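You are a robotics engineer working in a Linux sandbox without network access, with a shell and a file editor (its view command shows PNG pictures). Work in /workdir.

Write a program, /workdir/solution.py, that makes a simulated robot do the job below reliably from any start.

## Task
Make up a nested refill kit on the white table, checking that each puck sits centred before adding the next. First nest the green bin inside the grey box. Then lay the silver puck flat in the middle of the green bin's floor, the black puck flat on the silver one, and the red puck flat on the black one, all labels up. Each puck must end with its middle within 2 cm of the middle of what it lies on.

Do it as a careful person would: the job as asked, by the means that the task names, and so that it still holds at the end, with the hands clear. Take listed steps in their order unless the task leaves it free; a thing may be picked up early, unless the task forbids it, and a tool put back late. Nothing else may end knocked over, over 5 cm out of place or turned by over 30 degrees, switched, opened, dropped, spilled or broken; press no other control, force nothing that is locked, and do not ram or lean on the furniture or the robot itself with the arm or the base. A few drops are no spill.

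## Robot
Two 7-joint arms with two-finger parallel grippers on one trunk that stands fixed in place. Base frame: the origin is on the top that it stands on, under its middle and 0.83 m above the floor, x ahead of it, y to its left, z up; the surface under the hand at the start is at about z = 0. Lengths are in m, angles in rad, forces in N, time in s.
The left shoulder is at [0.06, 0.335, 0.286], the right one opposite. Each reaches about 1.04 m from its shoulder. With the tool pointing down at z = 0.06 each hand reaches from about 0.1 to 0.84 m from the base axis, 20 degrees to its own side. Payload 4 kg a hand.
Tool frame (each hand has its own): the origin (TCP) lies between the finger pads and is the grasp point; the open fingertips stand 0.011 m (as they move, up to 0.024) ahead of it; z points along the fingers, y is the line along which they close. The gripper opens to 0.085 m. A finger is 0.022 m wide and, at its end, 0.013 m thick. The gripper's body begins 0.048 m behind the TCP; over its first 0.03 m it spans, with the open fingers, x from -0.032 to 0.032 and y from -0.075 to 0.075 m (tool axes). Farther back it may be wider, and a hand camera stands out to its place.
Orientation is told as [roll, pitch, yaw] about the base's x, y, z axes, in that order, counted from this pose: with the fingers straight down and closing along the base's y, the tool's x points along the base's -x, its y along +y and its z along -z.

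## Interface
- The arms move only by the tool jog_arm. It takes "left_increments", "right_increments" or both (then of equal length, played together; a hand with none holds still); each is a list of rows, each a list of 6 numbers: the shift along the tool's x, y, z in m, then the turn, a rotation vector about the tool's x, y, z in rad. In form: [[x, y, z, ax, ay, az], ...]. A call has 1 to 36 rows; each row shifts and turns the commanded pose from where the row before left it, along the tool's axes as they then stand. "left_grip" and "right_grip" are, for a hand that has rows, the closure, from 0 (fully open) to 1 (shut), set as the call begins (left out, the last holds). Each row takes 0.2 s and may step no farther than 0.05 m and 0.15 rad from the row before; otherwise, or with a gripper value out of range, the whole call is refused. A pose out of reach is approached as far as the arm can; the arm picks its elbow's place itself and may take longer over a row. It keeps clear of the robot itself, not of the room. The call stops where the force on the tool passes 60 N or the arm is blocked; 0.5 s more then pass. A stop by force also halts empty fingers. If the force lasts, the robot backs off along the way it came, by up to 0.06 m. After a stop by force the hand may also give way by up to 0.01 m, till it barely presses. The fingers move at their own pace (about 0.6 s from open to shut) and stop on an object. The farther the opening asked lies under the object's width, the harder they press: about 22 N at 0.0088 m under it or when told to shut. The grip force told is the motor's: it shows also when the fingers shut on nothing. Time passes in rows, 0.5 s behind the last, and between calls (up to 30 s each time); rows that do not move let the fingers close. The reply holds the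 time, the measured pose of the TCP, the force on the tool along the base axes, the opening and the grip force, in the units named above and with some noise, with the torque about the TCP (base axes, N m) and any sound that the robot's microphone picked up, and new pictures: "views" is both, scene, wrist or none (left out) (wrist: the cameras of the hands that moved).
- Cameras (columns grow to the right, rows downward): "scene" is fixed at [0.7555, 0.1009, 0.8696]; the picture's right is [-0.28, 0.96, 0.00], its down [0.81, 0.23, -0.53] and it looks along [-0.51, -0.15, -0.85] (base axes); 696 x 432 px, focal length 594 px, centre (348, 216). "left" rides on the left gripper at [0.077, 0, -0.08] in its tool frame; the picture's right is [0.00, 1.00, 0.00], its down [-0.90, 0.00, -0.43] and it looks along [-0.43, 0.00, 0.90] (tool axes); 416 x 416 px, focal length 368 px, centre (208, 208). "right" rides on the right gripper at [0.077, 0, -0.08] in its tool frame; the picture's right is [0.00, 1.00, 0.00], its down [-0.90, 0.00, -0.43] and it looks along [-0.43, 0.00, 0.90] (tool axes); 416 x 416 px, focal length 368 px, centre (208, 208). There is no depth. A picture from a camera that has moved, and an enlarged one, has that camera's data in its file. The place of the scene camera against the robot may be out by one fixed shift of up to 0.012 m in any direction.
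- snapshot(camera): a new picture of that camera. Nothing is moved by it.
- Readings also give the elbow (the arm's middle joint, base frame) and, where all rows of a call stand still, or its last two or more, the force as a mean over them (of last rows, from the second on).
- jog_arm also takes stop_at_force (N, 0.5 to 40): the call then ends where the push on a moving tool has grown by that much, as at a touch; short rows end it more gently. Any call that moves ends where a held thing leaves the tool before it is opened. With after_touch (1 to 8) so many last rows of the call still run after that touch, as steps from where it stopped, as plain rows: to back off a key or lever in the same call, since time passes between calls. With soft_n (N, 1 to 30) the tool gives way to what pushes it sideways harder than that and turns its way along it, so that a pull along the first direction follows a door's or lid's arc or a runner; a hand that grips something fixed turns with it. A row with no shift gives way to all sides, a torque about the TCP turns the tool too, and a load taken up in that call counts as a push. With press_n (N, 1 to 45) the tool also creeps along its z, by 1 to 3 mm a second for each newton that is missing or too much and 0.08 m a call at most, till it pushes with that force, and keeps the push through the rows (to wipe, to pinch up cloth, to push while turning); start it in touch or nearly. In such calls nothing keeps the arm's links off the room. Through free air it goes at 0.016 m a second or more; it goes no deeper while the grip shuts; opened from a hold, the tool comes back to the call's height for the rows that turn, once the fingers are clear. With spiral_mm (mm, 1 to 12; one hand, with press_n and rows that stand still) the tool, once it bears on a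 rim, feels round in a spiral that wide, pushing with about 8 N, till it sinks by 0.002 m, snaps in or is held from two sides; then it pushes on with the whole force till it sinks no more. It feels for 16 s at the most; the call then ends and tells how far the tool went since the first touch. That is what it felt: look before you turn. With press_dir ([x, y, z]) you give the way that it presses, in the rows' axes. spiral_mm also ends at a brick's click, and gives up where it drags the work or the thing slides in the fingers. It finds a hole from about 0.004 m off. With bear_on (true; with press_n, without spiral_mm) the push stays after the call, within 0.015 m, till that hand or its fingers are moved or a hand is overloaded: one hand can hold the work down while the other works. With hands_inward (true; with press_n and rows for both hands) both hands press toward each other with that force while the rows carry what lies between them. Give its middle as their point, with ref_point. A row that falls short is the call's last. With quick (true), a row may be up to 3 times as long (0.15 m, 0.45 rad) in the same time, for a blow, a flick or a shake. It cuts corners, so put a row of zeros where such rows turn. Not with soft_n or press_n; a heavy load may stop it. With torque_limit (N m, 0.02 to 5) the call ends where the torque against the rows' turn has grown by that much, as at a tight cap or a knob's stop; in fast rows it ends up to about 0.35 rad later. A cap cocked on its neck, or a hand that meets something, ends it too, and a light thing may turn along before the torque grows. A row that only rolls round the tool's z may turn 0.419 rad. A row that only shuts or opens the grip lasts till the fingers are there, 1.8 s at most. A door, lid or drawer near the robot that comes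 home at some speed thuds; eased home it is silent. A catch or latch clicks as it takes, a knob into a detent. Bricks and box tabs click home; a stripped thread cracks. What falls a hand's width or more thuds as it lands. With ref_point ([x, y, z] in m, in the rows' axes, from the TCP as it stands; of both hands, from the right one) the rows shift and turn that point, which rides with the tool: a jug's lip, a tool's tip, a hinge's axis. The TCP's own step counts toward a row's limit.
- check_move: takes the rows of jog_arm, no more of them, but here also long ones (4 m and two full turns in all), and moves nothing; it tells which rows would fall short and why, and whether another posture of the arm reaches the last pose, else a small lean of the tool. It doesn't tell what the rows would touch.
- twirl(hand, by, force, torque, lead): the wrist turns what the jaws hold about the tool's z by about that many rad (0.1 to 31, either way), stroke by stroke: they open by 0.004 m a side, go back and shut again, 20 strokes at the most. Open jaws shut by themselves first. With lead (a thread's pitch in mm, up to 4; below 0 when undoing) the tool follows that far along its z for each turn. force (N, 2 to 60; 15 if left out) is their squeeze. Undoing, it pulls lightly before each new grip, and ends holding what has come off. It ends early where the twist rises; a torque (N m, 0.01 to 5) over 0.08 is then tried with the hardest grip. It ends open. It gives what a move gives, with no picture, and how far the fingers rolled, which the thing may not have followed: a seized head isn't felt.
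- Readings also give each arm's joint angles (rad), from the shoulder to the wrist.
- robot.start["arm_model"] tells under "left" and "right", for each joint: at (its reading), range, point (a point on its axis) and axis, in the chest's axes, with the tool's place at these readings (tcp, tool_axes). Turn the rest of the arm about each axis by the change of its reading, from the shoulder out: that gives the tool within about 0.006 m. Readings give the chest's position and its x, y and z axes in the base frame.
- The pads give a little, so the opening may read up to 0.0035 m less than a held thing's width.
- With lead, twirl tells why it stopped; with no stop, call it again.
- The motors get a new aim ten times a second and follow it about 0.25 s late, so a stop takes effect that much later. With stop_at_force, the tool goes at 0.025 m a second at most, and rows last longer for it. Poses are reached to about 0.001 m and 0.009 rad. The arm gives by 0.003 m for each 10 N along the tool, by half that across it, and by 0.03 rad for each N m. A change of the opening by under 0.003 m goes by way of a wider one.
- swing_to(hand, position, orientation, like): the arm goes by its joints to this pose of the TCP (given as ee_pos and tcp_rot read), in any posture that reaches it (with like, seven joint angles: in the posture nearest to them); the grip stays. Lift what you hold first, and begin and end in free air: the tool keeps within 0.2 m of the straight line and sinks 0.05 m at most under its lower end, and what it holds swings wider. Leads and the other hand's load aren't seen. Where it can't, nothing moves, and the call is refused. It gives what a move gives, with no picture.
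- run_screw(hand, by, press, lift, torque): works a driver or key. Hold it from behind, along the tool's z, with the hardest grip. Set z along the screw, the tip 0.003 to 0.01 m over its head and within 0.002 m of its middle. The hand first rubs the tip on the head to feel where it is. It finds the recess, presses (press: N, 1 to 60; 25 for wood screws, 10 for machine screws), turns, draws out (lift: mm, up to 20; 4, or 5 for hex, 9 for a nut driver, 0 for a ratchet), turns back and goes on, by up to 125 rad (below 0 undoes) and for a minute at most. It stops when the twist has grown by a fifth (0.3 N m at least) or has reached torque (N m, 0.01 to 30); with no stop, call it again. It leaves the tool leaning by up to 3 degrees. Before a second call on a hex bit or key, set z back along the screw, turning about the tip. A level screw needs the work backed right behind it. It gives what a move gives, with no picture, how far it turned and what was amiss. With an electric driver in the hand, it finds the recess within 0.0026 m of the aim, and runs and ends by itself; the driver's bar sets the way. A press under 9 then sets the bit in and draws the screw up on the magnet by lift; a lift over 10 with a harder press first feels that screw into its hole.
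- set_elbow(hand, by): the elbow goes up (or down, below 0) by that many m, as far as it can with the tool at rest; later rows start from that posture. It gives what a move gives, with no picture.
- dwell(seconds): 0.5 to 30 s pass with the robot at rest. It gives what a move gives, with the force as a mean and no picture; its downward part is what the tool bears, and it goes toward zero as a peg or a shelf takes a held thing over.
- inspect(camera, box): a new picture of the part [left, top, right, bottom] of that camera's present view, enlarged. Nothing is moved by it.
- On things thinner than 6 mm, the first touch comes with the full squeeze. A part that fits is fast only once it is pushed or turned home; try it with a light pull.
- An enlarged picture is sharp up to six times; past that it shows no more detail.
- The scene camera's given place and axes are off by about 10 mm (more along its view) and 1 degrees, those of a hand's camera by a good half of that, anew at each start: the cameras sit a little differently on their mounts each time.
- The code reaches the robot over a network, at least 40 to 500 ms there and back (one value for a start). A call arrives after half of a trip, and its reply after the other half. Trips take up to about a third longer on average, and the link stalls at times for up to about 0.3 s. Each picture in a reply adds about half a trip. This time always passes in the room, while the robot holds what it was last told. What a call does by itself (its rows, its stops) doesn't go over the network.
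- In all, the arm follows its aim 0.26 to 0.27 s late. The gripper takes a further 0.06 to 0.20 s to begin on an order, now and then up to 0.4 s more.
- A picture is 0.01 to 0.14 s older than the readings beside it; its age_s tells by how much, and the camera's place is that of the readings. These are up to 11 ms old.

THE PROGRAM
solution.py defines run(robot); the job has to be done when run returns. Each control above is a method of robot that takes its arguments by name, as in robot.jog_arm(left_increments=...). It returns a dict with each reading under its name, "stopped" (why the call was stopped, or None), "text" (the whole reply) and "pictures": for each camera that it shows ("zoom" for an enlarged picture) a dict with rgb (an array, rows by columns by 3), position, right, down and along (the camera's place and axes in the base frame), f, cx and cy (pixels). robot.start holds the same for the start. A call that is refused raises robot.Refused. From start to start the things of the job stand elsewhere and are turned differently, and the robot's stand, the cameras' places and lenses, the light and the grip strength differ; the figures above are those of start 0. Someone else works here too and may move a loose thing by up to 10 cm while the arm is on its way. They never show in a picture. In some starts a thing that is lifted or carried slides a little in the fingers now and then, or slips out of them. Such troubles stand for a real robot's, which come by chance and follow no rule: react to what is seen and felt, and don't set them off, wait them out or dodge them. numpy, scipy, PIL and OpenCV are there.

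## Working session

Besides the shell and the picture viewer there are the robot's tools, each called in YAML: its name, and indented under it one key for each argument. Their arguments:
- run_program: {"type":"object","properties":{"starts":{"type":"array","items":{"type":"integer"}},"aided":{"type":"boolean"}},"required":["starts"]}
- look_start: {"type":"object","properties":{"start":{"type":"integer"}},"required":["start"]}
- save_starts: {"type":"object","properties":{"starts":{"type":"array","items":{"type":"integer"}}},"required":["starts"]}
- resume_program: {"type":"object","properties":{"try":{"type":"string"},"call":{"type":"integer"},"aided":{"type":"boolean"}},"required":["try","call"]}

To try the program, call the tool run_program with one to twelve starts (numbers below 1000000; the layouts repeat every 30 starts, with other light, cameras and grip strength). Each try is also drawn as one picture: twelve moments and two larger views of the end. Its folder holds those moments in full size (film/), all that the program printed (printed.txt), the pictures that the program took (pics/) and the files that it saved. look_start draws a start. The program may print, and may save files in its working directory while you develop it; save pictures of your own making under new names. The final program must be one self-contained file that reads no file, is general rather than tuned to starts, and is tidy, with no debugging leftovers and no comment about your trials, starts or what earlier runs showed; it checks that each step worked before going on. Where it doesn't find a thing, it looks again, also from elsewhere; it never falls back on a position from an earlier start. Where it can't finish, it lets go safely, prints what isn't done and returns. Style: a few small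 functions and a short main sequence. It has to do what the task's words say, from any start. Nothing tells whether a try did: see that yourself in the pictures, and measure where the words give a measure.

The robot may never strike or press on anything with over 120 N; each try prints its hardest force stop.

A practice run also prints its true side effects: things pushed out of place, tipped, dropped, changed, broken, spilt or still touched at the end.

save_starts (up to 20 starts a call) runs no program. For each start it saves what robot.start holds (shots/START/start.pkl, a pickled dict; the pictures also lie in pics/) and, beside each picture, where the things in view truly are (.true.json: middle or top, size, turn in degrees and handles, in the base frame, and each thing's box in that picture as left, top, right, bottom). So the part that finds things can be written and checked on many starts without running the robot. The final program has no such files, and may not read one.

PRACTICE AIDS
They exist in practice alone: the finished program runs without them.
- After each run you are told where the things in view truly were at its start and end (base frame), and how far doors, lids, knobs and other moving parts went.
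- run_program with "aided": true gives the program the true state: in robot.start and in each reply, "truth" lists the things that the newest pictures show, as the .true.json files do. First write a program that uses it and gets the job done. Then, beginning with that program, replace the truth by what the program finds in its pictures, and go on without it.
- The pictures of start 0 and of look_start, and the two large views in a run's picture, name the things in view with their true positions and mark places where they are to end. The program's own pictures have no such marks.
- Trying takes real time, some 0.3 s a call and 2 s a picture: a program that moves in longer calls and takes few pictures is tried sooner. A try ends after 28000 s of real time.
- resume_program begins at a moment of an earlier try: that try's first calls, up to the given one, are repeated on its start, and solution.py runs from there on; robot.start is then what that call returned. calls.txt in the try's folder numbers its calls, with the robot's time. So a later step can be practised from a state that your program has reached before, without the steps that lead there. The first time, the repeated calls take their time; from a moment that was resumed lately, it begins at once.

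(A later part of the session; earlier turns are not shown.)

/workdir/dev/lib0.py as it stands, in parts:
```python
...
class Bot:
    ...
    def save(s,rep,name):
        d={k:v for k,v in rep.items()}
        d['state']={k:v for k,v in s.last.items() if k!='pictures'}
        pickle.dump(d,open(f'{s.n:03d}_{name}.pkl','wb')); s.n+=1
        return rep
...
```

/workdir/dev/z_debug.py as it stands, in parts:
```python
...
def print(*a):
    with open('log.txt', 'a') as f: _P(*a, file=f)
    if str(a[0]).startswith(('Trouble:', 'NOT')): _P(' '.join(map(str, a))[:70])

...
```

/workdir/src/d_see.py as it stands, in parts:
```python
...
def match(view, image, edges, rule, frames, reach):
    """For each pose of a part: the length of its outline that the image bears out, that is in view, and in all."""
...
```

run_program:
  starts: [225,226,227,228,229,230,231,232,233,245]

```text
start 225: the program ran to its end; ended at 288 s after 88 calls; force stops 0; side effects: none; picture: runs/036_start225/film.png
truly, at the start (base frame, m): parts bin middle [0.328, 0.325, 0.036], turned -26.0 degrees; spare box top [0.167, 0.098, 0.004], turned 177.0 degrees; puck middle [0.408, -0.089, 0.01], turned 136.0 degrees; first green parts bin top [0.327, 0.326, 0.003], turned -26.0 degrees; puck middle [0.261, -0.129, 0.01], turned 47.0 degrees; puck middle [0.291, -0.363, 0.01], turned -123.0 degrees; ring binder middle [0.55, 0.5, 0.159], turned -90.0 degrees; cross screwdriver middle [0.56, -0.15, 0.015], turned -84.0 degrees; clipboard middle [0.66, 0.2, 0.009], turned 0.0 degrees; hex key set middle [0.55, -0.4, 0.014], turned -100.0 degrees
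truly, at the end (base frame, m): parts bin middle [0.164, 0.099, 0.04], turned 86.0 degrees; spare box top [0.167, 0.098, 0.004], turned 177.0 degrees; first green parts bin top [0.164, 0.098, 0.007], turned 86.0 degrees; puck middle [0.165, 0.091, 0.036], turned 22.0 degrees; puck middle [0.165, 0.089, 0.054], turned -145.0 degrees; spray bottle trigger middle [0.47, -0.583, 0.225], turned to -0.0 degrees (shut 0.0, open 20.0)
truly, parts that move: spray bottle trigger turns from 0 (shut) to 20 (open) degrees: -0 at the start, -0 to -0 on the way, -0 at the end
The bin sits on the box, 9 mm off its middle.
The silver sits on the bin, 6 mm off its middle.
The black sits on the silver, 0 mm off its middle.
The red sits on the black, 3 mm off its middle.

start 226: the program ran to its end; ended at 365 s after 108 calls; force stops 0; side effects: none; picture: runs/036_start226/film.png
truly, at the start (base frame, m): parts bin middle [0.313, 0.241, 0.036], turned -30.0 degrees; spare box top [0.141, 0.146, 0.004], turned 0.0 degrees; puck middle [0.417, -0.094, 0.01], turned 129.0 degrees; first green parts bin top [0.313, 0.241, 0.003], turned -30.0 degrees; puck middle [0.139, -0.001, 0.01], turned 178.0 degrees; puck middle [0.176, -0.28, 0.01], turned -82.0 degrees; ring binder middle [0.55, 0.4, 0.159], turned -90.0 degrees; cross screwdriver middle [0.51, -0.172, 0.015], turned -84.0 degrees; clipboard middle [0.61, 0.178, 0.009], turned 0.0 degrees
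truly, at the end (base frame, m): parts bin middle [0.141, 0.14, 0.04], turned -90.0 degrees; spare box top [0.141, 0.146, 0.004], turned 0.0 degrees; puck middle [0.143, 0.147, 0.017], turned 178.0 degrees; first green parts bin top [0.141, 0.141, 0.007], turned -90.0 degrees; puck middle [0.142, 0.145, 0.036], turned -94.0 degrees; puck middle [0.141, 0.142, 0.054], turned 116.0 degrees
Trouble: stopped in row 7 (left hand): the held thing left the tool; the commanded pose is now the measured one
The bin sits on the box, 4 mm off its middle.
The silver sits on the bin, 4 mm off its middle.
The black sits on the silver, 1 mm off its middle.
The red sits on the black, 6 mm off its middle.

start 227: the program ran to its end; ended at 283 s after 94 calls; force stops 0; side effects: none; picture: runs/036_start227/film.png
truly, at the start (base frame, m): parts bin middle [0.249, 0.352, 0.036], turned -76.0 degrees; spare box top [0.249, -0.103, 0.004], turned 166.0 degrees; puck middle [0.382, -0.011, 0.01], turned -16.0 degrees; first green parts bin top [0.249, 0.352, 0.003], turned -76.0 degrees; puck middle [0.109, -0.038, 0.01], turned 179.0 degrees; puck middle [0.246, -0.367, 0.01], turned 118.0 degrees; cross screwdriver middle [0.46, -0.084, 0.015], turned -84.0 degrees; clipboard middle [0.56, 0.266, 0.009], turned 0.0 degrees; ring binder middle [0.5, 0.5, 0.159], turned -90.0 degrees; parts box middle [0.249, -0.103, 0.03], turned 166.0 degrees; hex key set middle [0.5, -0.4, 0.014], turned -100.0 degrees
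truly, at the end (base frame, m): parts bin middle [0.246, -0.093, 0.04], turned 76.0 degrees; spare box top [0.249, -0.103, 0.004], turned 166.0 degrees; puck middle [0.247, -0.103, 0.017], turned -36.0 degrees; first green parts bin top [0.246, -0.094, 0.007], turned 76.0 degrees; puck middle [0.246, -0.102, 0.036], turned 136.0 degrees; puck middle [0.244, -0.102, 0.054], turned 98.0 degrees; spray bottle trigger middle [0.42, -0.583, 0.225], turned to -0.0 degrees (shut 0.0, open 20.0); ring binder middle [0.5, 0.5, 0.159], turned -90.0 degrees
truly, parts that move: spray bottle trigger turns from 0 (shut) to 20 (open) degrees: -0 at the start, -0 to -0 on the way, -0 at the end
The bin sits on the box, 4 mm off its middle.
The silver sits on the bin, 6 mm off its middle.
The black sits on the silver, 1 mm off its middle.
The red sits on the black, 4 mm off its middle.

start 228: the program ran to its end; ended at 280 s after 90 calls; force stops 0; side effects: none; picture: runs/036_start228/film.png
truly, at the start (base frame, m): parts bin middle [0.28, 0.433, 0.036], turned -35.0 degrees; spare box top [0.322, 0.088, 0.004], turned -76.0 degrees; puck middle [0.4, -0.084, 0.01], turned 27.0 degrees; first green parts bin top [0.279, 0.434, 0.003], turned -35.0 degrees; puck middle [0.107, 0.003, 0.01], turned 125.0 degrees; puck middle [0.358, -0.394, 0.01], turned 60.0 degrees; ring binder middle [0.55, 0.4, 0.159], turned -90.0 degrees; parts box middle [0.322, 0.088, 0.03], turned -76.0 degrees; cross screwdriver middle [0.51, -0.19, 0.015], turned -84.0 degrees
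truly, at the end (base frame, m): parts bin middle [0.328, 0.088, 0.04], turned 15.0 degrees; spare box top [0.322, 0.088, 0.004], turned -76.0 degrees; puck middle [0.321, 0.084, 0.017], turned 65.0 degrees; first green parts bin top [0.327, 0.088, 0.007], turned 15.0 degrees; puck middle [0.319, 0.083, 0.036], turned -89.0 degrees; puck middle [0.324, 0.08, 0.054], turned -178.0 degrees
The bin sits on the box, 1 mm off its middle.
The silver sits on the bin, 4 mm off its middle.
The black sits on the silver, 2 mm off its middle.
The red sits on the black, 5 mm off its middle.

start 229: the program ran to its end; ended at 316 s after 98 calls; force stops 0; side effects: none; picture: runs/036_start229/film.png
truly, at the start (base frame, m): parts bin middle [0.246, 0.39, 0.036], turned 115.0 degrees; spare box top [0.283, 0.096, 0.004], turned -131.0 degrees; puck middle [0.325, -0.258, 0.01], turned 81.0 degrees; first green parts bin top [0.246, 0.389, 0.003], turned 115.0 degrees; puck middle [0.205, -0.065, 0.01], turned 111.0 degrees; puck middle [0.297, -0.324, 0.01], turned -76.0 degrees; ring binder middle [0.55, 0.45, 0.159], turned -90.0 degrees; parts box middle [0.283, 0.096, 0.03], turned -131.0 degrees; cross screwdriver middle [0.51, -0.122, 0.015], turned -84.0 degrees; clipboard middle [0.61, 0.228, 0.009], turned 0.0 degrees
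truly, at the end (base frame, m): parts bin middle [0.285, 0.098, 0.04], turned -41.0 degrees; spare box top [0.283, 0.096, 0.004], turned -131.0 degrees; puck middle [0.28, 0.103, 0.017], turned 76.0 degrees; first green parts bin top [0.285, 0.098, 0.007], turned -41.0 degrees; puck middle [0.28, 0.103, 0.036], turned 124.0 degrees; puck middle [0.275, 0.101, 0.054], turned -21.0 degrees; spray bottle trigger middle [0.47, -0.633, 0.225], turned to -0.0 degrees (shut 0.0, open 20.0)
truly, parts that move: spray bottle trigger turns from 0 (shut) to 20 (open) degrees: -0 at the start, -0 to -0 on the way, -0 at the end
Trouble: the black is not clear for the fingers
The bin sits on the box, 1 mm off its middle.
The silver sits on the bin, 8 mm off its middle.
The black sits on the silver, 1 mm off its middle.
The red sits on the black, 4 mm off its middle.

start 230: the program ran to its end; ended at 351 s after 107 calls; force stops 0; side effects: none; picture: runs/036_start230/film.png
truly, at the start (base frame, m): parts bin middle [0.193, 0.276, 0.036], turned 75.0 degrees; spare box top [0.382, 0.07, 0.004], turned -93.0 degrees; puck middle [0.351, -0.126, 0.01], turned 112.0 degrees; puck middle [0.182, -0.164, 0.01], turned -86.0 degrees; puck middle [0.289, -0.474, 0.01], turned -146.0 degrees; parts box middle [0.382, 0.07, 0.03], turned -93.0 degrees; ring binder middle [0.55, 0.4, 0.159], turned -90.0 degrees; cross screwdriver middle [0.51, -0.205, 0.015], turned -84.0 degrees; clipboard middle [0.61, 0.145, 0.009], turned 0.0 degrees
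truly, at the end (base frame, m): parts bin middle [0.387, 0.075, 0.04], turned -2.0 degrees; spare box top [0.382, 0.07, 0.004], turned -93.0 degrees; puck middle [0.378, 0.073, 0.017], turned 87.0 degrees; first green parts bin top [0.387, 0.075, 0.007], turned -2.0 degrees; puck middle [0.38, 0.071, 0.036], turned -16.0 degrees; puck middle [0.381, 0.072, 0.054], turned -16.0 degrees
truly, parts that move: spray bottle trigger turns from 0 (shut) to 20 (open) degrees: -0 at the start, -0 to -0 on the way, -0 at the end
The bin sits on the box, 3 mm off its middle.
The silver sits on the bin, 4 mm off its middle.
The black sits on the silver, 3 mm off its middle.
The red sits on the black, 3 mm off its middle.

start 231: the program ran to its end; ended at 273 s after 85 calls; force stops 0; side effects: none; picture: runs/036_start231/film.png
truly, at the start (base frame, m): parts bin middle [0.288, 0.27, 0.036], turned 170.0 degrees; spare box top [0.174, -0.002, 0.004], turned -92.0 degrees; puck middle [0.438, -0.092, 0.01], turned 35.0 degrees; first green parts bin top [0.288, 0.27, 0.003], turned 170.0 degrees; puck middle [0.343, 0.075, 0.01], turned 95.0 degrees; puck middle [0.37, -0.2, 0.01], turned 42.0 degrees; ring binder middle [0.55, 0.45, 0.159], turned -90.0 degrees; cross screwdriver middle [0.553, -0.2, 0.015], turned -84.0 degrees; parts box middle [0.174, -0.002, 0.03], turned -92.0 degrees; clipboard middle [0.653, 0.15, 0.009], turned 0.0 degrees
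truly, at the end (base frame, m): parts bin middle [0.173, -0.002, 0.04], turned -2.0 degrees; puck middle [0.166, -0.004, 0.036], turned 130.0 degrees; puck middle [0.165, -0.004, 0.054], turned 112.0 degrees; spray bottle trigger middle [0.47, -0.633, 0.225], turned to -0.0 degrees (shut 0.0, open 20.0)
truly, parts that move: spray bottle trigger turns from 0 (shut) to 20 (open) degrees: -0 at the start, -0 to -0 on the way, -0 at the end
The bin sits on the box, 3 mm off its middle.
The silver sits on the bin, 7 mm off its middle.
The black sits on the silver, 2 mm off its middle.
The red sits on the black, 0 mm off its middle.

start 232: the program ran to its end; ended at 415 s after 119 calls; force stops 0; side effects: none; picture: runs/036_start232/film.png
truly, at the start (base frame, m): parts bin middle [0.277, 0.306, 0.036], turned 26.0 degrees; spare box top [0.293, 0.012, 0.004], turned -79.0 degrees; puck middle [0.419, -0.169, 0.01], turned -146.0 degrees; puck middle [0.175, -0.112, 0.01], turned -11.0 degrees; puck middle [0.338, -0.208, 0.01], turned -31.0 degrees; ring binder middle [0.55, 0.45, 0.159], turned -90.0 degrees; clipboard middle [0.659, 0.15, 0.009], turned 0.0 degrees; cross screwdriver middle [0.559, -0.2, 0.015], turned -84.0 degrees; parts box middle [0.293, 0.012, 0.03], turned -79.0 degrees
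truly, at the end (base frame, m): parts bin middle [0.294, 0.017, 0.04], turned 10.0 degrees; puck middle [0.285, 0.011, 0.017], turned -104.0 degrees; puck middle [0.287, 0.011, 0.036], turned 36.0 degrees; puck middle [0.286, 0.011, 0.054], turned -27.0 degrees; spray bottle trigger middle [0.47, -0.633, 0.225], turned to -0.0 degrees (shut 0.0, open 20.0)
truly, parts that move: spray bottle trigger turns from 0 (shut) to 20 (open) degrees: -0 at the start, -0 to -0 on the way, -0 at the end
Trouble: the red is not in the fingers
The bin sits on the box, 5 mm off its middle.
The silver sits on the bin, 6 mm off its middle.
The black sits on the silver, 3 mm off its middle.
The red sits on the black, 1 mm off its middle.

start 233: the program ran to its end; ended at 252 s after 83 calls; force stops 0; side effects: none; picture: runs/036_start233/film.png
truly, at the start (base frame, m): parts bin middle [0.301, 0.335, 0.036], turned 0.0 degrees; spare box top [0.169, 0.065, 0.004], turned -153.0 degrees; puck middle [0.403, -0.207, 0.01], turned -147.0 degrees; first green parts bin top [0.3, 0.335, 0.003], turned 0.0 degrees; puck middle [0.294, -0.393, 0.01], turned -134.0 degrees; puck middle [0.385, -0.416, 0.01], turned 52.0 degrees; cross screwdriver middle [0.51, -0.195, 0.015], turned -84.0 degrees; hex key set middle [0.55, -0.5, 0.014], turned -100.0 degrees; parts box middle [0.169, 0.065, 0.03], turned -153.0 degrees; ring binder middle [0.55, 0.4, 0.159], turned -90.0 degrees
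truly, at the end (base frame, m): parts bin middle [0.171, 0.068, 0.04], turned 118.0 degrees; spare box top [0.169, 0.065, 0.004], turned -153.0 degrees; puck middle [0.175, 0.059, 0.017], turned -125.0 degrees; first green parts bin top [0.171, 0.067, 0.007], turned 118.0 degrees; puck middle [0.176, 0.06, 0.036], turned -124.0 degrees; puck middle [0.175, 0.06, 0.054], turned 85.0 degrees
The bin sits on the box, 6 mm off its middle.
The silver sits on the bin, 10 mm off its middle.
The black sits on the silver, 2 mm off its middle.
The red sits on the black, 1 mm off its middle.

start 245: the program ran to its end; ended at 298 s after 95 calls; force stops 0; side effects: none; picture: runs/036_start245/film.png
truly, at the start (base frame, m): parts bin middle [0.232, 0.393, 0.036], turned -74.0 degrees; spare box top [0.223, -0.015, 0.004], turned -84.0 degrees; puck middle [0.378, -0.062, 0.01], turned -171.0 degrees; first green parts bin top [0.231, 0.394, 0.003], turned -74.0 degrees; puck middle [0.074, -0.112, 0.01], turned 45.0 degrees; puck middle [0.204, -0.233, 0.01], turned -2.0 degrees; ring binder middle [0.55, 0.4, 0.159], turned -90.0 degrees; cross screwdriver middle [0.51, -0.303, 0.015], turned -84.0 degrees; parts box middle [0.223, -0.015, 0.03], turned -84.0 degrees; clipboard middle [0.61, 0.047, 0.009], turned 0.0 degrees
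truly, at the end (base frame, m): parts bin middle [0.223, -0.014, 0.04], turned 4.0 degrees; spare box top [0.223, -0.015, 0.004], turned -84.0 degrees; puck middle [0.215, -0.02, 0.017], turned -83.0 degrees; first green parts bin top [0.223, -0.014, 0.007], turned 4.0 degrees; puck middle [0.214, -0.015, 0.035], turned 50.0 degrees; puck middle [0.212, -0.014, 0.054], turned 3.0 degrees
Trouble: the bin was moved
The bin sits on the box, 5 mm off its middle.
The silver sits on the bin, 4 mm off its middle.
The black sits on the silver, 2 mm off its middle.
The red sits on the black, 1 mm off its middle.
```

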